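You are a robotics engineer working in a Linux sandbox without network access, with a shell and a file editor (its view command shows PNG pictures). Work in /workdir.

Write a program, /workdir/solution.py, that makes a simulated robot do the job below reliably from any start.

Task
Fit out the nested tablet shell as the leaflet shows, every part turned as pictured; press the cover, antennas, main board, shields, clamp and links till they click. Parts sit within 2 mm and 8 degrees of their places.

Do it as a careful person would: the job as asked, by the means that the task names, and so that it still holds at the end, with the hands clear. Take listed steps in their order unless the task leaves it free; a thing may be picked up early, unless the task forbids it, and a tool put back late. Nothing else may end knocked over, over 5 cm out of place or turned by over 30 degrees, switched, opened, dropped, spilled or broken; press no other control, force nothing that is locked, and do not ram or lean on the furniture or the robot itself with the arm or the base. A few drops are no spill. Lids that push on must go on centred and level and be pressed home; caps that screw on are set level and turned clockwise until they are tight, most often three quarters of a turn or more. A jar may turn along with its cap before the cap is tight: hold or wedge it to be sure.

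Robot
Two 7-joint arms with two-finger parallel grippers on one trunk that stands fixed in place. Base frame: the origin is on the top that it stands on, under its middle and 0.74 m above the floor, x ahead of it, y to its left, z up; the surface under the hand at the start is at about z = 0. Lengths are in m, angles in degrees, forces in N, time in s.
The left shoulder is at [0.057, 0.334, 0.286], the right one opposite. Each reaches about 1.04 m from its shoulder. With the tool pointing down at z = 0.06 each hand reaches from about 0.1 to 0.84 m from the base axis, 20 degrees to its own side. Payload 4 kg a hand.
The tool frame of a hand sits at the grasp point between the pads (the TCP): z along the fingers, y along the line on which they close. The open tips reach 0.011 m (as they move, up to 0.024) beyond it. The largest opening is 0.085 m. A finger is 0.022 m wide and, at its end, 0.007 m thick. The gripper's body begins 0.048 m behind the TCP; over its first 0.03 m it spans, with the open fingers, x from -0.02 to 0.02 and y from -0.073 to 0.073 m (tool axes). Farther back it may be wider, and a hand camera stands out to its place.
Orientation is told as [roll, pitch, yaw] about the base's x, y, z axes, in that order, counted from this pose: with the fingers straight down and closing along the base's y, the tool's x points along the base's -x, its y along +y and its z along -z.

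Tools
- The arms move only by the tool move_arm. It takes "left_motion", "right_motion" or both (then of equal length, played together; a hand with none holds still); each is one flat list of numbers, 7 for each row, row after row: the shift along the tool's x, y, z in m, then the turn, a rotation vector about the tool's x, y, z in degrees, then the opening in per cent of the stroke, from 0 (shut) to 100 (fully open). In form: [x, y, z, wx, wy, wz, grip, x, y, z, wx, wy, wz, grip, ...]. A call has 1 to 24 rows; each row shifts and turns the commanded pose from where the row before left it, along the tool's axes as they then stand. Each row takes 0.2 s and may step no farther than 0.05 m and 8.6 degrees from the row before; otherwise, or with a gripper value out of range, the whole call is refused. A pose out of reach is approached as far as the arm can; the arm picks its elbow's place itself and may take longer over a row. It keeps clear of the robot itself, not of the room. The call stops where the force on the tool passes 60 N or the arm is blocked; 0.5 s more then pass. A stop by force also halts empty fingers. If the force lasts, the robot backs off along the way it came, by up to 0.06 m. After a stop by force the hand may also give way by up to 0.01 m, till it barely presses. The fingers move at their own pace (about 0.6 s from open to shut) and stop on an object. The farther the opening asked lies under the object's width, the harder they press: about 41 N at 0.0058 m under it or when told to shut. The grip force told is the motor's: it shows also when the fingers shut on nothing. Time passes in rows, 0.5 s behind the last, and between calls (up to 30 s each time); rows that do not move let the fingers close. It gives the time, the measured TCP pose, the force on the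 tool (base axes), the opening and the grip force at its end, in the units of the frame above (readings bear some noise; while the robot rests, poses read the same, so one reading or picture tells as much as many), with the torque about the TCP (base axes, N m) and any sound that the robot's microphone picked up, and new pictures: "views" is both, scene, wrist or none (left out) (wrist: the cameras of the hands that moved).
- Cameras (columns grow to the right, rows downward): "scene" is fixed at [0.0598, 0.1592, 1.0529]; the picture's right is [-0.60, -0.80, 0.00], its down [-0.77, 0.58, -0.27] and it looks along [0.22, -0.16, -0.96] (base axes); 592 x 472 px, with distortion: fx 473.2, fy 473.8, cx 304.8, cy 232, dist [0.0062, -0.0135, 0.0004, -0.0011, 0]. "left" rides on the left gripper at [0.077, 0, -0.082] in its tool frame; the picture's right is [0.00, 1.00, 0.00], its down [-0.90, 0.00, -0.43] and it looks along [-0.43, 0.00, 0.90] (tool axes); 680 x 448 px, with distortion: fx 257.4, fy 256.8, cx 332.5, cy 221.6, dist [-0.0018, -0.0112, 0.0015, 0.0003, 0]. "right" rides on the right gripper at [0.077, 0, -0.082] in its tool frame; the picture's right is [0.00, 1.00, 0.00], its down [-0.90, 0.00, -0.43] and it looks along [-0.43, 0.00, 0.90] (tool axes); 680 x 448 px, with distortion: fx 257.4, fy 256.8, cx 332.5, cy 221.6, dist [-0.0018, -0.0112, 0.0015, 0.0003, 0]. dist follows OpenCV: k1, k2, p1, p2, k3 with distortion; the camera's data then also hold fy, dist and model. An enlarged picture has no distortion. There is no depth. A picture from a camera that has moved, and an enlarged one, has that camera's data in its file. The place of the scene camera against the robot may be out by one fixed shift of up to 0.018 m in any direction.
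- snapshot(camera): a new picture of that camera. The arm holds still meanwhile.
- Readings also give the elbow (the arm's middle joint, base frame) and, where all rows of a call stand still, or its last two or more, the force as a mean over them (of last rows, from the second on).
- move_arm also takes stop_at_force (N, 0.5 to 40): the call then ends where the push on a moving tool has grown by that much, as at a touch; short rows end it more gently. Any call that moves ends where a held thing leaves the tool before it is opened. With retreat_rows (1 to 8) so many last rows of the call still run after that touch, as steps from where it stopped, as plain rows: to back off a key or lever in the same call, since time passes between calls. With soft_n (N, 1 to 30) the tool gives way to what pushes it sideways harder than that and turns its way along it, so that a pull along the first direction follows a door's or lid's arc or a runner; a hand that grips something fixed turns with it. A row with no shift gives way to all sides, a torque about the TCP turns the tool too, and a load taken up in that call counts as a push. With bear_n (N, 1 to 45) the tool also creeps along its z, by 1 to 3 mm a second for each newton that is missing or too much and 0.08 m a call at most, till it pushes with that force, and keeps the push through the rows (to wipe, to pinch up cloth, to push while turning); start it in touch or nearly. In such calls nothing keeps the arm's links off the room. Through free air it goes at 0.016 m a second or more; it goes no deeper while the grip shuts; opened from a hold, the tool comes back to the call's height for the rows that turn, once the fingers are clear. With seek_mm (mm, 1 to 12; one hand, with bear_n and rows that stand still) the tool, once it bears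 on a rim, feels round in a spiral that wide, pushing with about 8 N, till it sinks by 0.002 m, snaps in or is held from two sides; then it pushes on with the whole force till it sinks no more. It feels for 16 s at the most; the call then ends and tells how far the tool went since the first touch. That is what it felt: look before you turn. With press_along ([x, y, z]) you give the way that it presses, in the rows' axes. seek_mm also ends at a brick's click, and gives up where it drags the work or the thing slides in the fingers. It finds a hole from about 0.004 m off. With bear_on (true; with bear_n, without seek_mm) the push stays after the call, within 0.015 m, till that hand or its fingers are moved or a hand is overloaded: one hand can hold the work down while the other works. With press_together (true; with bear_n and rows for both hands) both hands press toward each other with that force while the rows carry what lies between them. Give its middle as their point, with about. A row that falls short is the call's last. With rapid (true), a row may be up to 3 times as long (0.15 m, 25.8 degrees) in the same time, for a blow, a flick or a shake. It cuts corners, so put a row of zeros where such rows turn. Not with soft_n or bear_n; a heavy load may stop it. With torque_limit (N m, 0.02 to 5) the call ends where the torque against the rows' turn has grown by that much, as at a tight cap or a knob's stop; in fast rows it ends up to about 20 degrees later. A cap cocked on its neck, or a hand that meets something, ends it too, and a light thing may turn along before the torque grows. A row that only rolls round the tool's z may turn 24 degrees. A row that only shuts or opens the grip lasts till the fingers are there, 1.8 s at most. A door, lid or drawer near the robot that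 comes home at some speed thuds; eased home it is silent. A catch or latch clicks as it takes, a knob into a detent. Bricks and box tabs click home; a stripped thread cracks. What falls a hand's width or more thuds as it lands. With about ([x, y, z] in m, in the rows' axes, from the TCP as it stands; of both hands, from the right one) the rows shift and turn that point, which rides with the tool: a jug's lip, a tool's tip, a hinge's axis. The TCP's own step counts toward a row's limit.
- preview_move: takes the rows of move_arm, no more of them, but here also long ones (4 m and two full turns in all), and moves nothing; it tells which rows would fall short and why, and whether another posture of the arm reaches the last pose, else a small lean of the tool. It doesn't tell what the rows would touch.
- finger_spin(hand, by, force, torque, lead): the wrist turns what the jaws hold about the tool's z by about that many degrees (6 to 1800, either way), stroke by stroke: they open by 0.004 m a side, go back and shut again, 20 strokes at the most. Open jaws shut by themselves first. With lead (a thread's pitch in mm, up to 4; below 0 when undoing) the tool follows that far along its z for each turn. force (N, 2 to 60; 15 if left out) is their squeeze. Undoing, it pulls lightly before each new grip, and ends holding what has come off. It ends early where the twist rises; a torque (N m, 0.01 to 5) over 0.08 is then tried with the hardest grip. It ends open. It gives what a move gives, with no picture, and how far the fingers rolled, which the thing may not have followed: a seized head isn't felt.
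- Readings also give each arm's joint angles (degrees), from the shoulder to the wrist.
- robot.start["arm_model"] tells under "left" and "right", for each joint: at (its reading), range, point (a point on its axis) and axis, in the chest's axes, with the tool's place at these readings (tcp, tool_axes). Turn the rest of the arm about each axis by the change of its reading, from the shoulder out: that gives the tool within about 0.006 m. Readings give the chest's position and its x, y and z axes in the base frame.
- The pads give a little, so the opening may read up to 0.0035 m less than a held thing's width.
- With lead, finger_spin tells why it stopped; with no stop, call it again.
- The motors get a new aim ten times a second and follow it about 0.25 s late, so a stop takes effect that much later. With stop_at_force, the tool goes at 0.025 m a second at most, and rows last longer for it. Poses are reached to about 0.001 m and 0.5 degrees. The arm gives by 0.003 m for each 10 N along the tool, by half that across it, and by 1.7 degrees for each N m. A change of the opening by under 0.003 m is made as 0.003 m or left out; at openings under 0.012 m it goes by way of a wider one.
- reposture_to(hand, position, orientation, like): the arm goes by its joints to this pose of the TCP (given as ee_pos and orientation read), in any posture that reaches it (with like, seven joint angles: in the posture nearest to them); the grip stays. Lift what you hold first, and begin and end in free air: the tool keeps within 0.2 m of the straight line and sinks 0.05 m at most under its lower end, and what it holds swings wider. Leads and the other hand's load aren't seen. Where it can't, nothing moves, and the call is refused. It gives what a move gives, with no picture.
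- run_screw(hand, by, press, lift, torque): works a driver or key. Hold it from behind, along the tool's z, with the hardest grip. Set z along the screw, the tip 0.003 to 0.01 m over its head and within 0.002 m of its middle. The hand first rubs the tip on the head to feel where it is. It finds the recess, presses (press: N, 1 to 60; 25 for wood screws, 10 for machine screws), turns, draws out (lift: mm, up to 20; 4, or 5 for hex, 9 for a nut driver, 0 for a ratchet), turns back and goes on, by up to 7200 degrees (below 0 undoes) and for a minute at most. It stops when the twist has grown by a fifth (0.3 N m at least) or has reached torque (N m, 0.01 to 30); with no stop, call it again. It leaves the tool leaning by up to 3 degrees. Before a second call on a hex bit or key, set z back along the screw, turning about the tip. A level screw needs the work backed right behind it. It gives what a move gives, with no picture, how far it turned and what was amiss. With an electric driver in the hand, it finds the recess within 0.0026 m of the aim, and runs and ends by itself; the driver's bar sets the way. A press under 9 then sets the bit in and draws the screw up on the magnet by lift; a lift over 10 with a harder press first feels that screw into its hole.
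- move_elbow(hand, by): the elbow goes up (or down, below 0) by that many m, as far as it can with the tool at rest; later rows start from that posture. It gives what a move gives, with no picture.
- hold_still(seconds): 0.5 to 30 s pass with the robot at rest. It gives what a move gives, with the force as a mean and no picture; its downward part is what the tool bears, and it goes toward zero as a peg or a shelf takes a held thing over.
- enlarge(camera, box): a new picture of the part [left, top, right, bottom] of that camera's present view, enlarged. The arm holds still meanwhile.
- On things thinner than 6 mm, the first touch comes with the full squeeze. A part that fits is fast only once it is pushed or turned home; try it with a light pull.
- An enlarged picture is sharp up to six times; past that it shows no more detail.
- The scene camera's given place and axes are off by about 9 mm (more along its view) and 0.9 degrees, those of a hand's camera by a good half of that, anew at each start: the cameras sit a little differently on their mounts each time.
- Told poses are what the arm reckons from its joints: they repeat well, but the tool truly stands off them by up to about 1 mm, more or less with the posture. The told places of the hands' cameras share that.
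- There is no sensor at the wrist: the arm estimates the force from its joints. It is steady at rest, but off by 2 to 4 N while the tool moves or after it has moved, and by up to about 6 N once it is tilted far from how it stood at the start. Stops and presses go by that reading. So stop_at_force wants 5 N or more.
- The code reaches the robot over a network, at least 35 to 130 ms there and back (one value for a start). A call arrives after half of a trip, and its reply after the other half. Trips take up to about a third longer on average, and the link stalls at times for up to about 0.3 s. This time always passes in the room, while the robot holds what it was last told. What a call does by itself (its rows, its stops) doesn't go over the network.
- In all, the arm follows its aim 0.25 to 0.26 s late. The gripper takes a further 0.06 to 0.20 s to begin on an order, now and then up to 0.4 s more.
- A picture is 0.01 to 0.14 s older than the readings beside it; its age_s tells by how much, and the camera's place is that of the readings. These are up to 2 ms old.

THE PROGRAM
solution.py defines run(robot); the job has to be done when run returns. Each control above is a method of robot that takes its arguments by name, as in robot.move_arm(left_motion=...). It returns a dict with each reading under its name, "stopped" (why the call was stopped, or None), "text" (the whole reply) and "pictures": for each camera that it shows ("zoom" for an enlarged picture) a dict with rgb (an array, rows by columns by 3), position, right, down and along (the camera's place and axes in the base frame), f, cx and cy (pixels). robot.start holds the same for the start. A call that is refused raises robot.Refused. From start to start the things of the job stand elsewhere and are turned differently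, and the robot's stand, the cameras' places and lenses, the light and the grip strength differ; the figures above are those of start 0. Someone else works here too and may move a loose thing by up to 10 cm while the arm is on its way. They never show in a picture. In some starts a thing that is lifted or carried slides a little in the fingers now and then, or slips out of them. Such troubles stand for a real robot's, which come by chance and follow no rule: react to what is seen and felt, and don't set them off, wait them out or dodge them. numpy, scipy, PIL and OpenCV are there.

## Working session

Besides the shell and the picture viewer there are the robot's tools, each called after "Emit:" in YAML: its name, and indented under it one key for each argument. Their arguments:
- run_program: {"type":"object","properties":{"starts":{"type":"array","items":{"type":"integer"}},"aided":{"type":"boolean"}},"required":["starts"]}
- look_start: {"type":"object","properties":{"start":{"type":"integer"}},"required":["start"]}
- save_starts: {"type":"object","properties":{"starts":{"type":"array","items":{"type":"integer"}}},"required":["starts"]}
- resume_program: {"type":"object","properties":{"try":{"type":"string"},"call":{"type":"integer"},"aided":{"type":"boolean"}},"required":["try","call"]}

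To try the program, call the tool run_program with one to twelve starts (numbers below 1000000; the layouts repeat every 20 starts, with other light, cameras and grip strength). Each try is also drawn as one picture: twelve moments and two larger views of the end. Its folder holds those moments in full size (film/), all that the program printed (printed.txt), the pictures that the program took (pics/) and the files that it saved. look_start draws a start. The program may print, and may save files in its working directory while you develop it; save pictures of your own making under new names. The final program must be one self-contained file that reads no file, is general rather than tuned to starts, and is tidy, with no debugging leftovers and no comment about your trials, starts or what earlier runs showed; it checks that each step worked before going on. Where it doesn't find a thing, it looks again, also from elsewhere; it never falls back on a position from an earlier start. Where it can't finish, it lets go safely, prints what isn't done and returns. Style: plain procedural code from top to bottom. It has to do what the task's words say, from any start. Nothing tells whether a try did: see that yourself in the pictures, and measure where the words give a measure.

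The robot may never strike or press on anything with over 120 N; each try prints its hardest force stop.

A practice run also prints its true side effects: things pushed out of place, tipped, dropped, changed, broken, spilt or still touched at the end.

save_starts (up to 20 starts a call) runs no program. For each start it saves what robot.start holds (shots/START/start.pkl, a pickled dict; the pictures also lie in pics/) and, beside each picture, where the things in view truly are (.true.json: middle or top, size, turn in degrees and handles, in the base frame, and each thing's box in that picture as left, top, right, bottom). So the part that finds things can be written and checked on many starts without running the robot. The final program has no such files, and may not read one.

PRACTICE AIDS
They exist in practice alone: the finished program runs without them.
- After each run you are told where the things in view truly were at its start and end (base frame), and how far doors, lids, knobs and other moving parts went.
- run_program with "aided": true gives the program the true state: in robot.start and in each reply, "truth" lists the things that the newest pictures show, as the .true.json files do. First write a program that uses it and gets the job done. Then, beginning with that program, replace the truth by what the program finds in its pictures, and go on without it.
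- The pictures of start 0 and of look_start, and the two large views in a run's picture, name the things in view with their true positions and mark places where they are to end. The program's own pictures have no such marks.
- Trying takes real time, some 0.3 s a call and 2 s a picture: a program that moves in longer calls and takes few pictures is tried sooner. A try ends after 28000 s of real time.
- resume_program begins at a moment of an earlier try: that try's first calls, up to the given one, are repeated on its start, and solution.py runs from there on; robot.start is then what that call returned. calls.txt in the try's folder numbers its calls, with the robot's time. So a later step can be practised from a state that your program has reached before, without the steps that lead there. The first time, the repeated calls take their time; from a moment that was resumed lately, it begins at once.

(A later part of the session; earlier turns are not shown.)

```bash
cd /workdir && cat src/a_motion.py src/b_shell.py
```

```text
from collections import Counter, namedtuple
from functools import lru_cache
from itertools import islice, product
from types import SimpleNamespace

import cv2
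import numpy as np
from scipy.ndimage import gaussian_filter1d, maximum_filter1d
from scipy.optimize import least_squares
from scipy.spatial.transform import Rotation

# A frame maps its own points to the base: origin + axes @ point.
Frame = namedtuple("Frame", "origin axes")
# A pose of a hand: its TCP, its turn about the vertical, its lean about the closing line and the slope of that line.
Pose = namedtuple("Pose", "position yaw lean roll", defaults=[0.0, 0.0])

UP = np.array([0.0, 0.0, 1.0])
ORIGIN = Frame(np.zeros(3), np.eye(3))
FINGERS_DOWN = np.diag([-1.0, 1.0, -1.0])
STROKE = 85.0
CLEAR_HEIGHT = 65.0
UPPER_ARM, FOREARM, WRIST_BEHIND = 420.8, 314.3, 309.5
WRIST_REACH = (252.0, 715.0)
LEAST_SHOULDER_BEND, LEAST_WRIST_BEND = np.radians([12, 5])
WRIST_DEAD_ZONE = 25.0
# How far the fingertips reach beyond the TCP at these openings.
TIP_GAPS = [0.0, 12.0, 21.0, 30.0, 45.0, 50.5, 69.0, 85.0]
TIP_REACH = [23.9, 24.0, 23.8, 23.3, 21.6, 20.6, 16.3, 10.8]
# The outermost points of a hand in its tool frame: fingertips, knuckles, camera and wrist.
HAND_OUTLINE = np.array([(x, y * side, z) for side in (-1, 1) for x, y, z in (
    (11, 40, 20), (-11, 40, 20), (20, 73, -48), (-20, 73, -48), (98, 20, -68), (50, 50, -140), (-50, 50, -140))])
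CAMERA_SEAT = np.array([77.0, 0.0, -82.0])
# Ways to look at a point: so many degrees further ahead, so many aside, and with the hand leaning so.
OTHER_SIGHTS = [(0, 0, 0), (-12, 0, 0), (13, 0, 0), (26, 0, 0), (0, 12, 0), (0, -12, 0), (0, 24, 0), (0, -24, 0),
                (16, 0, -15), (26, 0, -25), (18, 24, -15), (18, -24, -15), (36, 0, -35), (30, 24, -30), (30, -24, -30)]


class Trouble(Exception):
    """A step did not work out."""


class Missing(Trouble):
    """A part is not where it was thought to be."""


class OutOfSight(Missing):
    """A hand cannot bring its camera over a place."""


# ---------------------------------------------------------------- geometry

def turn(axis, degrees):
    return Rotation.from_euler(axis, degrees, degrees=True).as_matrix()


def small_turn(vector):
    return Rotation.from_rotvec(vector, degrees=True).as_matrix()


def wrap(degrees, period=360.0):
    return (degrees + period / 2) % period - period / 2


def leg(hypotenuse, other_leg):
    return np.sqrt(max(hypotenuse ** 2 - other_leg ** 2, 0))


def level_frame(x, y, z, yaw):
    return Frame(np.array([x, y, z], float), turn("z", yaw))


def yaw_of(frame):
    return np.degrees(np.arctan2(frame.axes[1, 0], frame.axes[0, 0]))


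def tilt_of(frame):
    return np.degrees(np.arccos(np.clip(frame.axes[2, 2], -1, 1)))


def outward(frame, points):
    return frame.origin + np.asarray(points, float) @ frame.axes.T


def inward(frame, points):
    return (np.asarray(points, float) - frame.origin) @ frame.axes


def compose(outer, inner):
    return Frame(outward(outer, inner.origin), outer.axes @ inner.axes)


def relative(outer, frame):
    return Frame(inward(outer, frame.origin), outer.axes.T @ frame.axes)


def at_level(frame, level):
    return frame._replace(origin=np.array([*frame.origin[:2], level]))


def levelled(frame):
    return level_frame(*frame.origin, yaw_of(frame))


def nudged(frame, change):
    return compose(frame, Frame(np.asarray(change[:3], float), small_turn(change[3:])))


def corners(half_x, half_y, z=0.0):
    return np.array([[-half_x, -half_y, z], [half_x, -half_y, z], [half_x, half_y, z], [-half_x, half_y, z]])


def lowest_level(frame, size):
    return outward(frame, corners(size[0] / 2, size[1] / 2))[:, 2].min()


# ---------------------------------------------------------------- moving the hands

def tool_frame(pose):
    return Frame(np.asarray(pose.position, float), turn("ZYX", pose[1:]) @ FINGERS_DOWN)


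def pose_of(tool):
    return Pose(tool.origin, *Rotation.from_matrix(tool.axes @ FINGERS_DOWN).as_euler("ZYX", degrees=True))


def raised(pose, by):
    return pose._replace(position=pose.position + UP * by)


def at_height(pose, z):
    return raised(pose, z - pose.position[2])


def make_hand(robot, name):
    """The record of one arm: its readings, its last aim and what is known of its camera."""
    start = robot.start
    shoulder = np.add(start["chest position"], start["arm_model"][name]["point"][1]) * 1000
    hand = SimpleNamespace(robot=robot, name=name, side=1 if name == "left" else -1, shoulder=shoulder,
                           opening=STROKE, tip_error=0.0, shell=None, parked=False, clicked=False)
    take_reading(hand, start)
    hand.aim = hand.tool
    hand.lens = start["pictures"][name]
    hand.mount = relative(hand.tool, told_camera(hand.lens))
    hand.mount_error = ORIGIN
    pose = pose_of(hand.tool)
    winding = bearing(hand, pose) + 180 - hand.side * hand.joints[6]
    hand.pose = pose._replace(yaw=winding + wrap(pose.yaw - winding))
    return hand


def take_reading(hand, reply):
    axes = turn("xyz", reply[hand.name + "_orientation"]) @ FINGERS_DOWN
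    hand.tool = Frame(np.array(reply[hand.name + "_ee_pos"]) * 1000, axes)
    hand.gap = reply[hand.name + "_finger_gap"] * 1000
    hand.squeeze = reply[hand.name + "_gripper_force"]
    hand.force = np.array(reply[hand.name + "_contact_force"])
    hand.joints = reply[hand.name + "_joint angles"]
    hand.clicked |= "snap" in reply["text"] or "click" in reply["text"]


def tip_reach(hand, gap):
    return np.interp(gap, TIP_GAPS, TIP_REACH) + hand.tip_error


def wrist_from_shoulder(hand, pose):
    return outward(tool_frame(pose), [0, 0, -WRIST_BEHIND]) - hand.shoulder


def bearing(hand, pose):
    x, y, _ = wrist_from_shoulder(hand, pose)
    return np.degrees(np.arctan2(y, x))


def unwound(hand, pose):
    """The same pose with its yaw counted so that the last joint stays inside its range on the way."""
    base = bearing(hand, pose)
    return pose._replace(yaw=base + (pose.yaw - base) % 360)


def clear_of_room(hand, pose):
    """Whether the hand keeps off the leaflet that leans behind the shell, and off the ends of the bench."""
    if hand.shell is None:
        return True
    x, y, z = inward(hand.shell, outward(tool_frame(pose), HAND_OUTLINE)).T
    return bool(np.all((np.abs(x) < 640) & (y < np.where(np.abs(x) < 290, 135 + z / 2, 350))))


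def clear_of_other_arm(hand, pose):
    """Whether the wrist keeps off the other arm, which leans forward when it is parked, and the hand off its foot."""
    tool, foot = tool_frame(pose), hand.shoulder[:2] * [1, -1]
    return (np.linalg.norm(outward(tool, [0, 0, -WRIST_BEHIND])[:2] - foot - [35, 0]) > 128
            and np.linalg.norm(outward(tool, HAND_OUTLINE)[:, :2] - foot, axis=1).min() > 80)


def out_of_range(hand, pose):
    """How far the wrist is too far out (above 0) or too far in (below 0).
    Too far in is also where the upper arm would stand upright, or the hand come in line with the forearm."""
    x, y, z = wrist_from_shoulder(hand, pose)
    radius = np.hypot(x, y)
    near, far = (leg(reach, z) for reach in WRIST_REACH)
    upper, fore = LEAST_SHOULDER_BEND, LEAST_WRIST_BEND + np.arcsin(tool_frame(pose).axes[:2, 2] @ [x, y] / radius)
    near = max(near, UPPER_ARM * np.sin(upper) + leg(FOREARM, UPPER_ARM * np.cos(upper) - z),
               FOREARM * np.sin(fore) + leg(UPPER_ARM, FOREARM * np.cos(fore) + z))
    return radius - np.clip(radius, near, far)


def within_reach(hand, pose):
    return (out_of_range(hand, pose) == 0 and clear_of_room(hand, pose) and clear_of_other_arm(hand, pose)
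            and abs(wrap(pose.yaw - bearing(hand, pose))) >= WRIST_DEAD_ZONE)


def path(hand, start, goal, step, angle):
    """Tool frames from start to goal: a straight line, bent where the wrist would come too near or too far."""
    at_ends = [0, out_of_range(hand, start), out_of_range(hand, goal)]
    line = np.linspace([*start.position, *start[1:]], [*goal.position, *goal[1:]], 40)
    for row in line[1:-1]:
        pose = Pose(row[:3], *row[3:])
        excess = out_of_range(hand, pose)
        row[:3] -= turn("z", bearing(hand, pose))[:, 0] * (excess - np.clip(excess, min(at_ends), max(at_ends)))
    steps = np.diff(line, axis=0)
    lengths = np.maximum(np.linalg.norm(steps[:, :3], axis=1) / step, np.linalg.norm(steps[:, 3:], axis=1) / angle)
    gone = np.cumsum([0, *(lengths + 1e-9)])
    stops = np.linspace(0, gone[-1], int(np.ceil(gone[-1])) + 1)[1:]
    rows = np.column_stack([np.interp(stops, gone, column) for column in line.T])
    return [tool_frame(Pose(row[:3], *row[3:])) for row in rows]


def rows_along(start, frames, opening):
    rows = []
    for before, frame in zip([start] + frames, frames):
        step = relative(before, frame)
        spin = Rotation.from_matrix(step.axes).as_rotvec(degrees=True)
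        rows += [*(step.origin / 1000), *spin, np.clip(100 * opening / STROKE, 0, 100)]
    return [float(value) for value in rows]


def send(hand, frames, **options):
    """Moves the tool through these frames and gives the reply of the last call."""
    hand.parked = False
    for first in range(0, len(frames), 24):
        batch = frames[first:first + 24]
        motion = {hand.name + "_motion": rows_along(hand.aim, batch, hand.opening)}
        reply = hand.robot.move_arm(**motion, views="none", **options)
        take_reading(hand, reply)
        hand.aim = batch[-1]
        if reply["stopped"] or "fell short" in reply["text"]:
            hand.aim, hand.pose = hand.tool, unwound(hand, pose_of(hand.tool))
            break
    return reply


def trust_reading(hand, share):
    """In free air the measured pose tells where the robot's own aim lies."""
    error = relative(hand.aim, hand.tool)
    spin = Rotation.from_matrix(error.axes).as_rotvec(degrees=True)
    hand.aim = compose(hand.aim, Frame(error.origin * share, small_turn(spin * share)))


def move(hand, goal, step=35.0, **options):
    """One move to the goal, which may end in contact."""
    goal = unwound(hand, goal)
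    frames = path(hand, hand.pose, goal, step, 7.5)
    hand.pose = goal
    return send(hand, frames, **options)


def go(hand, goal, step=35.0, across=5.0, upward=5.0):
    """Moves through free air and checks that the hand got there; it aims anew till it is within these bounds."""
    for _ in range(12):
        drift = 5 + 0.02 * np.linalg.norm(goal.position - hand.pose.position)
        reply = move(hand, goal, step)
        miss = hand.tool.origin - goal.position
        if reply["stopped"] or np.linalg.norm(miss) > drift or np.linalg.norm(hand.force) > 15:
            raise Trouble(f"the {hand.name} hand did not get through ({reply['stopped'] or 'something holds it back'})")
        trust_reading(hand, 1 - 1.2 / max(np.linalg.norm(miss), 2))
        if np.all(np.abs(miss) <= [across, across, upward]):
            break


def travel(hand, goal, height, step=35.0):
    """Goes up to a free height, across, and down to the goal."""
    height = max(height, min(goal.position[2], hand.pose.position[2]))
    if hand.pose.position[2] < height - 1:
        go(hand, at_height(hand.pose, height), step)
    go(hand, at_height(goal, max(height, goal.position[2])), step)
    if goal.position[2] < height:
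        go(hand, goal, step)


def set_opening(hand, opening):
    hand.opening = opening
    return send(hand, [hand.aim])


def can_follow(hand, poses):
    """Whether the arm reaches these poses one after the other, clear of the rest of the robot."""
    if not all(within_reach(hand, pose) for pose in poses):
        return False
    poses = [unwound(hand, pose) for pose in poses]
    onward = [frame for start, goal in zip(poses, poses[1:]) for frame in path(hand, start, goal, 100.0, 45.0)]
    if not all(clear_of_room(hand, pose_of(frame)) for frame in onward):
        return False
    frames = path(hand, hand.pose, poses[0], 150.0, 60.0) + onward
    motion = {hand.name + "_motion": rows_along(hand.aim, frames[:24], hand.opening)}
    try:
        return "fall short" not in hand.robot.preview_move(**motion)["text"]
    except hand.robot.Refused:
        return False


def askew(hand, degrees):
    """Whether the elbow has wandered to one side by so much, or over the shoulder."""
    return abs(hand.joints[2]) > degrees or hand.joints[1] < 0


def park(hand):
    """Takes the hand high up in front of its shoulder, clear of the work and of the other arm, with the elbow upright."""
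    if hand.parked:
        return
    poses = {angle: Pose(hand.shoulder + turn("z", hand.side * angle) @ [405, 0, 195], 180.0) for angle in (0, 10, 20)}
    angle = max(angle for angle, pose in poses.items() if angle == 0 or hand.shell and within_reach(hand, pose))
    move(hand, at_height(hand.pose, max(hand.pose.position[2], 110.0)))
    move(hand, poses[angle])
    if askew(hand, 25) or hand.pose.position[2] != poses[angle].position[2]:
        try:
            take_reading(hand, hand.robot.reposture_to(hand=hand.name, position=list(poses[angle].position / 1000),
                                                       orientation=[0, 0, 180], like=[-angle, 15, 0, 58, 0, 107, angle]))
        except hand.robot.Refused:
            take_reading(hand, hand.robot.move_elbow(hand=hand.name, by=0.2))
        hand.aim, hand.pose = hand.tool, unwound(hand, pose_of(hand.tool))
    if np.linalg.norm(hand.tool.origin - poses[angle].position) > 20:
        raise Trouble(f"the {hand.name} hand does not get out of the way")
    hand.parked = True


def take_turn(hand, hands):
    """Gives the bench to one hand."""
    for each in sorted(hands, key=lambda each: each is hand):
        if each is not hand or askew(each, 55):
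            park(each)


# ---------------------------------------------------------------- pictures

def told_camera(picture):
    left, _, right = np.linalg.svd(np.array([picture["right"], picture["down"], picture["along"]]).T)
    return Frame(np.array(picture["position"]) * 1000, left @ right)


def make_view(hand, picture):
    """A picture with its camera's frame; the camera's place is reckoned from the TCP, on which it rides."""
    axes = told_camera(picture).axes
    told = Frame(hand.tool.origin + axes @ hand.mount.axes.T @ hand.mount.origin, axes)
    return SimpleNamespace(image=picture["rgb"], told=told, camera=compose(told, hand.mount_error), tool=hand.tool,
                           focal=np.array([picture["f"], picture.get("fy", picture["f"])]), dist=picture.get("dist"),
                           centre=np.array([picture["cx"], picture["cy"]]) - 0.5)


def project(view, points):
    seen = inward(view.camera, points)
    flat = seen[..., :2] / np.maximum(seen[..., 2:], 1.0)
    if view.dist is not None:
        k1, k2, p1, p2, k3 = view.dist
        x, y = flat[..., 0], flat[..., 1]
        r2 = np.minimum(x * x + y * y, 3.0)
        radial = 1 + r2 * (k1 + r2 * (k2 + r2 * k3))
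        flat = np.stack([x * radial + 2 * p1 * x * y + p2 * (r2 + 2 * x * x),
                         y * radial + p1 * (r2 + 2 * y * y) + 2 * p2 * x * y], -1)
    return flat * view.focal + view.centre


def sample(view, points):
    """The colours at a grid of points, and which of them lie in the picture."""
    pixels = project(view, points).astype(np.float32)
    height, width = view.image.shape[:2]
    inside = np.all((pixels > 1) & (pixels < [width - 2, height - 2]), -1)
    colours = cv2.remap(view.image.astype(np.float32), pixels[..., 0], pixels[..., 1], cv2.INTER_LINEAR)
    return colours, inside


def plan_grid(half_x, half_y, pitch):
    x = np.arange(-round(half_x / pitch), round(half_x / pitch) + 1) * pitch
    y = np.arange(-round(half_y / pitch), round(half_y / pitch) + 1) * pitch
    return np.stack(np.broadcast_arrays(x[None, :], y[:, None], 0.0), -1)


def wide_view(hand):
    return make_view(hand, hand.robot.snapshot(camera=hand.name)["pictures"][hand.name])


def close_view(hand, points):
    """An enlarged picture that takes in these points, as far as the camera sees them, once the arm is at rest."""
    take_reading(hand, hand.robot.hold_still(seconds=0.5))
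    whole = make_view(hand, hand.lens)
    whole.camera = compose(compose(hand.tool, hand.mount), hand.mount_error)
    pixels = project(whole, points)
    size = np.array(whole.image.shape[1::-1])
    low, high = np.clip(pixels.min(0), 0, size), np.clip(pixels.max(0), 0, size)
    extent = np.maximum(high - low, size / 6)
    low = np.clip((low + high - extent) / 2, 0, size - extent)
    box = [int(value) for value in (*low, *(low + extent))]
    return make_view(hand, hand.robot.enlarge(camera=hand.name, box=box)["pictures"]["zoom"])


def pose_to_see(point, yaw, lean, height, ahead, aside):
    """The pose at which the camera sees the point so many degrees ahead of straight down, and so many aside."""
    sight = turn("z", yaw) @ [np.tan(np.radians(ahead)), np.tan(np.radians(aside)), -1]
    camera = point - sight * (height - CAMERA_SEAT[2] - point[2])
    return Pose(camera - outward(tool_frame(Pose(ORIGIN.origin, yaw, lean)), CAMERA_SEAT), yaw, lean)


def across_body(hand, pose):
    """By how many degrees the arm reaches farther over to the other side than is easy."""
    return max(-hand.side * bearing(hand, pose) - 65, 0)


def viewpoints(hand, point, yaw, height, ahead=7, turns=(0, 45, -45, 90, -90, 135, -135, 180)):
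    """The poses from which the camera sees a point, each with how far it is from the one asked for."""
    options = []
    for turned, higher, (further, aside, lean) in product(turns, (0, 40, 80, 120, 160), OTHER_SIGHTS):
        pose = pose_to_see(point, yaw + turned, lean, height + higher, ahead + further, aside)
        if within_reach(hand, pose):
            degrees = abs(aside) + abs(further) - lean / 2 + across_body(hand, pose)
            options.append((abs(turned) / 90 + higher / 40 + degrees / 11, pose))
    return options


def go_to_look(hand, options):
    """Goes with open fingers to the cheapest of these poses that the arm can get to."""
    for _, pose in sorted(options, key=lambda option: option[0])[:12]:
        if can_follow(hand, [pose]):
            hand.opening = STROKE
            return travel(hand, pose, CLEAR_HEIGHT)
    raise OutOfSight(f"the {hand.name} camera cannot get there")

# ---------------------------------------------------------------- the shell

FLOOR = 13.5
BOSSES = np.array([(-22, -67), (12, -67), (72, -66), (110, -64), (-111, -30), (-111, 30),
                   (20, 67), (72, 66), (110, 64)], float)
BOSSES = np.column_stack([BOSSES, np.full(len(BOSSES), 2.75)])


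def spot_rectangle(grey, grid, half, bands, step):
    """Where a rectangle fits a plan picture best, and how well; 'bands' tells how bright it is up to how far out."""
    reach = np.hypot(*half) + max(bands)
    points = plan_grid(reach, reach, np.linalg.norm(grid[0, 1] - grid[0, 0]))
    best = (0.0, None)
    for yaw in np.arange(-180, 0, step):
        band = np.digitize((np.abs(points @ turn("z", yaw))[..., :2] - half).max(-1), list(bands))
        pattern = np.float32([*bands.values(), 0])[band]
        fit = cv2.matchTemplate(np.float32(grey), pattern, cv2.TM_CCOEFF_NORMED, mask=np.float32(band < len(bands)))
        fit[~np.isfinite(fit) | (fit > 1)] = 0
        row, column = np.add(np.unravel_index(fit.argmax(), fit.shape), len(points) // 2)
        if fit.max() > best[0]:
            best = (fit.max(), level_frame(*grid[row, column], yaw))
    return best


def spot_nest(view):
    """The rough frame of the nest, a light rim round a dark shell, up to half a turn."""
    grid = plan_grid(350, 650, 2.0) + [*view.camera.origin[:2], FLOOR]
    colours, inside = sample(view, grid)
    grey = np.where(inside, colours.min(-1), np.median(colours[inside]))
    fit, nest = spot_rectangle(grey, grid, (118, 73), {0: 0.0, 14: 1.0, 24: 0.1}, 3.0)
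    if fit < 0.5:
        raise Trouble("the nest does not show")
    return nest


def peak_offset(before, at, after):
    return 0.5 * (before - after) / np.minimum(before - 2 * at + after, -1e-9)


def find_bosses(view, shell, search):
    """The shell's brass inserts that show in the view: their numbers and the rays to them."""
    pitch, half = 0.15, 18
    radius = np.linalg.norm(plan_grid(half * pitch, half * pitch, pitch), axis=-1)
    ring = cv2.GaussianBlur(((radius > 0.7) & (radius < 1.65)).astype(np.float32), (0, 0), 1.5)
    numbers, rays = [], []
    for number, boss in enumerate(BOSSES):
        grid = outward(shell, boss + plan_grid(search + half * pitch, search + half * pitch, pitch))
        colours, inside = sample(view, grid)
        brass = colours[..., 0] - colours[..., 2] + 0.3 * colours.mean(-1)
        fit = cv2.matchTemplate(brass, ring, cv2.TM_CCOEFF_NORMED)
        fit *= cv2.erode(inside.astype(np.uint8), np.ones(ring.shape, np.uint8))[half:-half, half:-half]
        row, column = np.unravel_index(fit.argmax(), fit.shape)
        if fit[row, column] > 0.78 and 0 < min(row, column) and max(row, column) < len(fit) - 1:
            fine = [peak_offset(*fit[row, column - 1:column + 2]), peak_offset(*fit[row - 1:row + 2, column]), 0]
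            ray = inward(view.camera, grid[row + half, column + half] + shell.axes @ fine * pitch)
            numbers.append(number)
            rays.append(ray[:2] / ray[2])
    return np.array(numbers, int), np.reshape(rays, (-1, 2))


def boss_misses(camera, shell, numbers, rays):
    """How far, in mm across the line of sight, the inserts lie from the rays to them."""
    seen = inward(camera, outward(shell, BOSSES[numbers]))
    return seen[:, :2] - rays * seen[:, 2:]


def adjust_camera(hand, sightings):
    """Fits the camera's true seat on the hand and the shell's frame to all sightings of the inserts."""
    def unpack(values):
        mount_error = Frame(values[:3], small_turn(values[3:6]))
        shell = level_frame(*(hand.shell.origin + [*values[6:8], 0]), yaw_of(hand.shell) + values[8])
        return mount_error, shell, values[9:].reshape(-1, 6)

    def misses(values):
        mount_error, shell, arm_errors = unpack(values)
        found = []
        for (told, numbers, rays), error in zip(sightings, arm_errors):
            camera = compose(told, mount_error)
            camera = Frame(camera.origin + error[:3], small_turn(error[3:]) @ camera.axes)
            found.append(boss_misses(camera, shell, numbers, rays).ravel() / 0.05)
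        priors = [values[:3] / 6, values[3:6] / 0.6, (arm_errors / [0.3, 0.3, 0.2, 0.06, 0.06, 0.03]).ravel()]
        return np.concatenate(found + priors)

    solution = least_squares(misses, np.zeros(9 + 6 * len(sightings)), loss="soft_l1", f_scale=2.0)
    hand.mount_error, hand.shell, _ = unpack(solution.x)
    return 0.05 * np.median(np.abs(solution.fun[:sum(rays.size for _, _, rays in sightings)]))


def calibrate(hand, shell):
    """Looks at the shell from several sides, to learn where it and this hand's camera truly are."""
    hand.shell, sightings = shell, []
    for angle, height in ((0, 170), (45, 220), (90, 210), (135, 220), (180, 170), (225, 220), (270, 210), (315, 220)):
        if len(sightings) == 5:
            break
        try:
            yaw = yaw_of(shell) % 180 - 90 + hand.side * angle
            go_to_look(hand, viewpoints(hand, hand.shell.origin, yaw, height, turns=[0]))
        except OutOfSight:
            continue
        view = close_view(hand, outward(hand.shell, corners(130, 85)))
        options = [hand.shell]
        if not sightings:
            options.append(compose(hand.shell, level_frame(0, 0, 0, 180)))
        results = [find_bosses(view, option, 13.0) for option in options]
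        best = int(np.argmax([len(numbers) for numbers, _ in results]))
        if len(results[best][0]) >= (4 if sightings else 6):
            hand.shell = options[best]
            sightings.append((view.told, *results[best]))
            miss = adjust_camera(hand, sightings)
    if len(sightings) < 3 or miss > 0.15:
        raise Trouble(f"the {hand.name} camera does not see the shell well enough")


def feel_floor(hand):
    """Touches the shell's floor with the shut fingers, which tells their true height."""
    for spot in ((19, 31, 0), (19, -31, 0), (-73, 0, 0)):
        for angle in (90, 180):
            above = Pose(outward(hand.shell, spot) + UP * (TIP_REACH[0] + 4), yaw_of(hand.shell) + angle * hand.side)
            if can_follow(hand, [above]):
                hand.opening = 0.0
                travel(hand, above, 90.0)
                move(hand, raised(above, -6.5), step=1.5)
                hand.tip_error = hand.tool.origin[2] + 0.1 - FLOOR - TIP_REACH[0]
                move(hand, raised(above, 30))
                if abs(hand.tip_error) > 1.8:
                    raise Trouble("the shell's floor is not where the camera sees it")
                return
    raise Trouble(f"the {hand.name} hand does not reach the shell")


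def find_shell(hands):
    """Looks down from several places until the nest shows, and fits both arms to the shell in it."""
    for x, y in ((400, 100), (400, -100), (400, 300), (400, -300), (460, 150), (360, -100)):
        hand = hands[0] if y > 0 else hands[1]
        pose = Pose(np.array([x, y, 340.0]), 0.0, 15.0)
        pose = pose._replace(yaw=hand.side * max(0, hand.side * bearing(hand, pose) + 35))
        try:
            take_turn(hand, hands)
            if not can_follow(hand, [pose]):
                continue
            travel(hand, pose, 250.0)
            shell = spot_nest(wide_view(hand))
            for each in sorted(hands, key=lambda each: each.parked):
                take_turn(each, hands)
                calibrate(each, shell)
                feel_floor(each)
                shell = each.shell
            return
        except Trouble as trouble:
            print(f"{trouble}; looking from elsewhere")
            for each in hands:
                each.shell = None
    raise Trouble("the shell is nowhere to be seen")
```

```bash
cd /workdir && cat src/c_parts.py
```

```text
# ---------------------------------------------------------------- what the parts look like

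# A mark is a block or disc of one colour, in the axes that its part has when fitted, with z = 0 at the part's foot.
Mark = namedtuple("Mark", "x y half_x half_y bottom top colour round")
# The first mark of a kind is its body. 'period' is the least turn after which it looks the same,
# and 'skirt' is how far its foot hangs down round the stand that it lies on.
Kind = namedtuple("Kind", "name size period marks skirt", defaults=[0.0])

MAT, TABLE, SHELL_GREY = (150, 160, 172), (60, 90, 80), (62, 62, 70)
BLACK, STEEL, WHITE, CREAM = (48, 47, 46), (180, 175, 172), (215, 210, 208), (215, 205, 180)
BEIGE, GOLD, ORANGE, RED = (170, 157, 132), (175, 150, 85), (195, 105, 50), (180, 52, 50)


def block(x, y, length, width, bottom, top, colour):
    return Mark(x, y, length / 2, width / 2, bottom, top, colour, False)


def patch(x, y, length, width, height, colour):
    return block(x, y, length, width, height, height, colour)


def disc(x, y, diameter, bottom, top, colour):
    return Mark(x, y, diameter / 2, diameter / 2, bottom, top, colour, True)


def shield(name, width, colour):
    holes = [disc(x, y * (width / 2 - 4), 1.2, 3, 3, BLACK) for x in (-10, 10) for y in (-1, 1)]
    return Kind(name, (28, width, 3), 180, (block(0, 0, 28, width, 0, 3, colour), *holes), skirt=2.0)


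CHARGING_BOARD = Kind("charging board", (25, 44, 3), 360, (
    block(0, 0, 25, 44, 0, 1.4, (40, 38, 36)), block(5.5, 17.9, 12.6, 6.4, 1.4, 2.6, BEIGE),
    block(-7.2, 14.4, 8.4, 13, 1.4, 2.6, STEEL), block(-2.3, 0.2, 7, 14.4, 1.4, 2.6, STEEL),
    block(-8.5, -14.5, 6.2, 13, 1.4, 2.6, BEIGE), block(6.8, -18, 9.8, 6.4, 1.4, 2.6, STEEL),
    block(9.1, 0, 7.6, 8.6, 1.4, 3, STEEL), block(-9.1, 0, 3.6, 12.5, 1.4, 2.4, CREAM),
    disc(8.3, 11.5, 5.5, 1.4, 1.4, BEIGE), disc(8.3, -11.5, 5.5, 1.4, 1.4, BEIGE), disc(-1.1, -18.1, 4.6, 1.4, 2, STEEL)))
COVER = Kind("port cover", (12, 30, 5), 180, (
    block(0, 0, 12, 30, 0, 5, (215, 205, 192)), disc(0, 12, 2.6, 5, 5, STEEL), disc(0, -12, 2.6, 5, 5, STEEL)))
SPEAKER = Kind("speaker", (20, 30, 6), 180, (
    block(0, 0, 19.7, 29.7, 0.8, 5.2, BLACK), block(0, 0, 15, 23, 5.5, 6, STEEL), patch(0, 0, 10.6, 18.4, 6, (58, 60, 68)),
    patch(0, 0, 6, 14, 6, STEEL)))
MOTOR = Kind("motor", (12, 12, 5), 0, (disc(0, 0, 12, 0, 5, STEEL), disc(0, 0, 8.8, 5, 5, RED)))
JACK = Kind("headphone jack", (14, 12, 6), 360, (
    block(0, 0, 14, 12, 0, 6, (70, 155, 80)), patch(0, 2.45, 5.2, 7.1, 6, BLACK),
    *[patch(x, -4.3, 2.6, 2.8, 6, GOLD) for x in (-4.6, 0, 4.6)]))
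KEYS = Kind("volume keys", (24, 12, 6), 360, (
    block(0, -1.7, 24, 8.6, 0, 6, ORANGE), *[block(x, 4.3, 10.8, 3.4, 1, 5, STEEL) for x in (-5.9, 5.9)]))
FRONT_CAMERA = Kind("front camera", (12, 12, 6), 90, (
    block(0, 0, 12, 12, 0, 4.5, BLACK), disc(0, 0, 7.8, 6, 6, STEEL), disc(0, 0, 3.9, 6, 6, (35, 65, 150))))
REAR_CAMERA = Kind("rear camera", (14, 14, 6), 90, (
    block(0, 0, 14, 14, 0, 5.5, (200, 155, 50)), patch(0, 0, 8, 8, 6, (225, 200, 125))))
ANTENNA = Kind("antenna", (26, 14, 5), 180, (
    block(0, 0, 26, 14, 0, 5, (62, 100, 175)), *[patch(x, 0, 1.3, 9.3, 5, GOLD) for x in (-9, -4.5, 0, 4.5, 9)],
    *[patch(x, y, 4.5, 1.3, 5, GOLD) for x, y in ((-6.75, 4), (-2.25, -4), (2.25, 4), (6.75, -4))]))
MAIN_BOARD = Kind("main board", (50, 88, 4), 360, (
    block(0, 0, 50, 88, 0, 1.6, (35, 100, 55)), block(-17, 0, 16, 14, 1.6, 4, STEEL),
    block(21.5, 0, 7, 14, 1.6, 4, CREAM), block(20, 33, 5.2, 8.2, 1.6, 2.5, CREAM),
    block(20, -33, 5.2, 8.2, 1.6, 2.5, CREAM), patch(-3, 24, 26, 24, 3.5, STEEL), patch(-3, 24, 23.3, 21.3, 3.5, BLACK),
    patch(-3, -22, 26, 16, 3.5, STEEL), patch(-3, -22, 23.3, 13.3, 3.5, BLACK)))
LARGE_SHIELD = shield("large shield", 26, (205, 202, 198))
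SMALL_SHIELD = shield("small shield", 18, (200, 112, 55))
CLAMP = Kind("ribbon clamp", (10, 24, 6), 180, (
    block(0, 0, 10, 24, 0, 6, (210, 180, 45)), disc(0, 9, 2.6, 6, 6, STEEL), disc(0, -9, 2.6, 6, 6, STEEL)))
CELL = Kind("battery cell", (90, 44, 4), 360, (
    block(0, 0, 90, 44, 0, 4, (170, 168, 168)), block(-40.25, 0, 9.5, 44, 0, 4, (205, 140, 35)),
    patch(4.6, 0, 74, 38, 4, WHITE), patch(4.6, -4.7, 74, 1.5, 4, (55, 90, 160))))
LINK = Kind("battery link", (39, 12, 4), 360, (
    block(0, 0, 39, 12, 2, 4, RED), block(-15, 0, 9, 12, 0, 4, BLACK), patch(15.3, 0, 5.6, 9.1, 4, STEEL)),
    skirt=1.0)


def postures(kind):
    """A part as it looks upright and, if it is small enough to tumble, upside down and on its side.
    Lying so, it is a plain block, with its long side along y."""
    (short, long), height, body = sorted(kind.size[:2]), kind.size[2], kind.marks[0]
    thickness = body.top - body.bottom
    found = [kind]
    if len(kind.marks) == 1 or short > 20:
        return found
    if height >= 4:
        underside = block(0, 0, short, long, 0, height, body.colour)._replace(round=body.round)
        found.append(Kind(kind.name, (short, long, height), min(kind.period, 180), (underside,)))
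    if thickness >= 4:
        found.append(Kind(kind.name, (thickness, long, short), 180, (block(0, 0, thickness, long, 0, short, body.colour),)))
    return found


def turn_from(kind, frame, goal):
    """The least turn after which a part at one frame looks as it would at the other."""
    return wrap(yaw_of(relative(frame, goal)), kind.period) if kind.period else 0.0


def aligned(kind, frame, model):
    """Of the frames at which a part looks the same as at this one, the one that is turned most like the model."""
    return nudged(frame, [0, 0, 0, 0, 0, yaw_of(relative(frame, model)) + turn_from(kind, model, frame)])


def topmost_marks(kind, points):
    """The number of the mark that shows at each point from above, or -1 beside the part."""
    numbers = np.full(points.shape[:-1], -1)
    for number, mark in enumerate(kind.marks):
        x, y = np.abs(points[..., 0] - mark.x) / mark.half_x, np.abs(points[..., 1] - mark.y) / mark.half_y
        numbers[(np.hypot(x, y) if mark.round else np.maximum(x, y)) < 1] = number
    return numbers


def paint(kind, points, ground):
    return np.array([mark.colour for mark in kind.marks] + [ground], np.float32)[topmost_marks(kind, points)]


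def rim_of(mark, spacing):
    """Points along a mark's outline and the outward directions there."""
    if mark.round:
        angles = np.linspace(0, 2 * np.pi, max(8, int(6.3 * mark.half_x / spacing)), endpoint=False)
        normals = np.column_stack([np.cos(angles), np.sin(angles)])
        return [mark.x, mark.y] + normals * mark.half_x, normals
    points, normals, half = [], [], np.array([mark.half_x, mark.half_y])
    for normal in np.array([(1.0, 0), (-1, 0), (0, 1), (0, -1)]):
        span = half @ np.abs(normal[::-1]) - 0.5
        count = round(2 * span / spacing)
        for along in (np.arange(count) + 0.5) / max(count, 1) * 2 * span - span:
            points.append([mark.x, mark.y] + normal * half + normal[::-1] * along)
            normals.append(normal)
    return np.array(points), np.array(normals)


@lru_cache(maxsize=None)
def edges_of(kind):
    """Where the colour changes: points at the edges' tops, outward directions, and how far the sides go down."""
    found = []
    for number, mark in enumerate(kind.marks):
        points, normals = rim_of(mark, max(0.7, max(kind.size) / 40))
        inner, outer = (points + normals * step for step in (-0.2, 0.2))
        shows = (topmost_marks(kind, inner) == number) & (topmost_marks(kind, outer) < number)
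        shows &= np.any(paint(kind, inner, MAT) != paint(kind, outer, MAT), axis=-1)
        beside = np.array([other.top for other in kind.marks] + [0])[topmost_marks(kind, outer)]
        depths = mark.top - np.clip(beside, mark.bottom, mark.top)
        found += [(*point, mark.top, *normal, 0, depth)
                  for point, normal, depth in zip(points[shows], normals[shows], depths[shows])]
    found = np.array(found)
    return found[:, :3], found[:, 3:6], found[:, 6]


# ---------------------------------------------------------------- finding parts in pictures

def tones(colours):
    """Brightness and two hues, such that more or less light only shifts the first."""
    red, green, blue = np.moveaxis(np.log(colours + 20), -1, 0)
    return np.stack([(red + green + blue) / 6, red - blue, green - (red + blue) / 2], -1).astype(np.float32)


def spot_parts(view, kind, middle, half, ground, count):
    """The likeliest rough frames of a part, with their scores, in a square round the middle at that level."""
    pitch = np.clip(max(kind.size) / 30, 0.8, 2.0)
    grid = middle + UP * kind.size[2] + plan_grid(half + max(kind.size), half + max(kind.size), pitch / 2)
    colours, inside = sample(view, grid[:-1, :-1])
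    colours[~inside] = np.median(colours[inside], axis=0) if inside.any() else 0
    picture = tones(cv2.resize(colours, None, fx=0.5, fy=0.5, interpolation=cv2.INTER_AREA))
    radius = np.hypot(*kind.size[:2]) / 2 + 4
    yaws = np.arange(0, kind.period or 1, 6.0 if max(kind.size) > 35 else 10.0)
    fits = []
    for yaw in yaws:
        points = plan_grid(radius, radius, pitch) @ turn("z", yaw)
        pattern = tones(cv2.GaussianBlur(paint(kind, points, ground), (0, 0), 0.7))
        mask = np.all(np.abs(points[..., :2]) < np.array(kind.size[:2]) / 2 + 3.5, -1).astype(np.float32)
        pattern = (pattern - pattern[mask > 0].mean(0)) * mask[..., None]
        spread = cv2.filter2D((picture ** 2).sum(-1), -1, mask) - (cv2.filter2D(picture, -1, mask) ** 2).sum(-1) / mask.sum()
        match = sum(cv2.filter2D(picture[..., n], -1, pattern[..., n]) for n in range(3))
        fits.append(2 * match / (np.maximum(spread, 0) + (pattern ** 2).sum()))
    best, which, places = np.max(fits, axis=0), np.argmax(fits, axis=0), grid[:-1:2, :-1:2] + [pitch / 4, pitch / 4, 0]
    best[np.abs(places - middle)[..., :2].max(-1) > half] = -1
    found = []
    for _ in range(count):
        at = np.unravel_index(best.argmax(), best.shape)
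        found.append((best[at], level_frame(*places[at][:2], middle[2], yaws[which[at]])))
        best[np.linalg.norm(places - places[at], axis=-1) < min(kind.size[:2])] = -1
    return found


def edge_profiles(view, kind, frame, offsets):
    """How sharply, beyond the grain, the colour changes across each edge of the part, and how each edge shifts as it moves."""
    points, normals, depths = edges_of(kind)
    eye = inward(frame, view.camera.origin)
    side_shows = np.sum((eye - points) * normals, -1) > 0
    points = points - np.outer(depths * side_shows, UP)
    colours, inside = sample(view, outward(frame, points[:, None] + offsets[:, None] * normals[:, None]))
    step = offsets[1] - offsets[0]
    blur = max(0.12, 0.8 * np.linalg.norm(eye) / view.focal[0])
    slope = gaussian_filter1d(np.log(colours + 20), blur / step, axis=1, order=1) * 2.5 * blur / step
    rays = points - eye
    facing = normals - np.outer(np.sum(rays * normals, -1) / rays[:, 2], UP)
    strength, seen = np.linalg.norm(slope, axis=-1) * inside, inside[:, len(offsets) // 2]
    grain = min(2 * np.percentile(strength, 25), 0.07)
    return np.maximum(strength - grain, 0)[seen], np.hstack([facing, np.radians(np.cross(points, facing))])[seen]


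def slide_onto_edges(view, kind, frame, shift, angle):
    """Tries all shifts and turns of the part in its own plane, up to these sizes, and gives the best."""
    step, radius = 0.1, np.hypot(*kind.size[:2]) / 2
    count = int((1.5 * shift + np.radians(angle) * radius) / step) + 6
    strength, rates = edge_profiles(view, kind, frame, np.arange(-count, count + 1) * step)
    if not len(strength):
        return frame
    strength = maximum_filter1d(strength / (strength + 0.15), 3, axis=1)
    shifts = np.arange(-shift, shift + 0.01, 0.25)
    turns = np.linspace(-angle, angle, 2 * int(np.radians(angle) * radius / 0.3) + 3) if kind.period else [0.0]
    tries = np.stack(np.meshgrid(shifts, shifts, turns), -1).reshape(-1, 3)
    scores = sum(row[np.rint(tries @ rate[[0, 1, 5]] / step).astype(int) + count] for row, rate in zip(strength, rates))
    x, y, yaw = tries[np.argmax(scores)]
    return nudged(frame, [x, y, 0, 0, 0, yaw])


def settle_on_edges(views, kind, frame, freedom):
    """Fits the frame to the nearest edges, as far as 'freedom' lets it shift and turn; also gives the share that fit."""
    offsets = np.linspace(-1.5, 1.5, 61)
    freedom = np.array(freedom, float) * [1, 1, 1, 1, 1, kind.period > 0] + 1e-3
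    total = np.zeros(6)
    for width in (0.45, 0.35, 0.25, 0.25):
        strength, rates = map(np.concatenate, zip(*[edge_profiles(view, kind, frame, offsets) for view in views]))
        peaks = (strength >= maximum_filter1d(strength, 3, axis=1)) & (strength > 0.04)
        worth = peaks * strength / (strength + 0.15) * np.exp(-0.5 * (offsets / width) ** 2)
        misses, weights = offsets[worth.argmax(1)], worth.max(1, initial=0) / 0.3 ** 2
        change = np.linalg.solve(rates.T * weights @ rates + np.diag(freedom ** -2),
                                 rates.T @ (weights * misses) - total * freedom ** -2)
        frame, total = nudged(frame, change), total + change
    fitting = np.sum((weights > 0) & (np.abs(misses) < 0.26))
    return frame, fitting / max(len(misses), 0.6 * len(views) * len(edges_of(kind)[0]))


def fit_part(view, kind, guess, shift, angle):
    """The part's frame near a guess in the same plane, and the share of its edges that the picture bears out."""
    frame = slide_onto_edges(view, kind, guess, shift, angle)
    frame = slide_onto_edges(view, kind, frame, 1.0, 2.0)
    return settle_on_edges([view], kind, frame, (2, 2, 0, 0, 0, 3))


def either_way(kind, frame):
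    """The frame and, if the part looks different that way round, the same frame half a turn on."""
    return [frame, nudged(frame, [0, 0, 0, 0, 0, 180])][:2 if kind.period == 360 else 1]


def edge_support(view, kind, frame, facing=None):
    """How strongly the picture shows edges just where the part would have them: all, or those that face one way."""
    offsets = np.linspace(-1.0, 1.0, 21)
    strength, rates = edge_profiles(view, kind, frame, offsets)
    if facing is not None:
        strength = strength[rates[:, :2] @ facing > 0.7]
    worth = strength / (strength + 0.1) * np.exp(-0.5 * (offsets / 0.35) ** 2)
    return worth.max(1).sum() / max(len(worth), 1)


def vagueness(views, kind, frame):
    """By how much pictures fail to show what tells a part from its likes: the marks on it or, if it is plain, all its sides."""
    if len(kind.marks) == 1:
        sides = [[edge_support(view, kind, frame, facing) for facing in ((1, 0), (-1, 0), (0, 1), (0, -1))] for view in views]
        return max(0.6 - np.min(sides, axis=1).mean(), 0)
    contrast = np.ptp(tones(np.array([mark.colour for mark in kind.marks])), axis=0).max()
    marks = max(edge_support(view, kind._replace(marks=kind.marks[1:]), frame) for view in views)
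    return max(min(0.35 + contrast, 0.62) - marks, 0)


def colour_miss(view, kind, frame):
    """How far the part's colours lie from those in the picture, whatever the light; marks too fine to show don't count."""
    points = plan_grid(kind.size[0] / 2, kind.size[1] / 2, max(kind.size) / 60).reshape(1, -1, 3)
    numbers = topmost_marks(kind, points)
    points[..., 2] = np.array([mark.top for mark in kind.marks])[numbers]
    colours, inside = sample(view, outward(frame, points))
    pixel = np.linalg.norm(frame.origin - view.camera.origin) / view.focal[0]
    shown = {}
    for number, mark in enumerate(kind.marks):
        if np.sum(inside & (numbers == number)) > 20 and min(mark.half_x, mark.half_y) > 2 * pixel:
            shown.setdefault(mark.colour, []).extend(colours[inside & (numbers == number)])
    if not shown:
        return np.inf
    lit = np.minimum(np.geomspace(0.3, 2.2, 21)[:, None, None] * list(shown), 255)
    misses = tones(np.array([np.median(seen, axis=0) for seen in shown.values()])) - tones(lit)
    return np.linalg.norm(misses, axis=-1).mean(-1).min()
```

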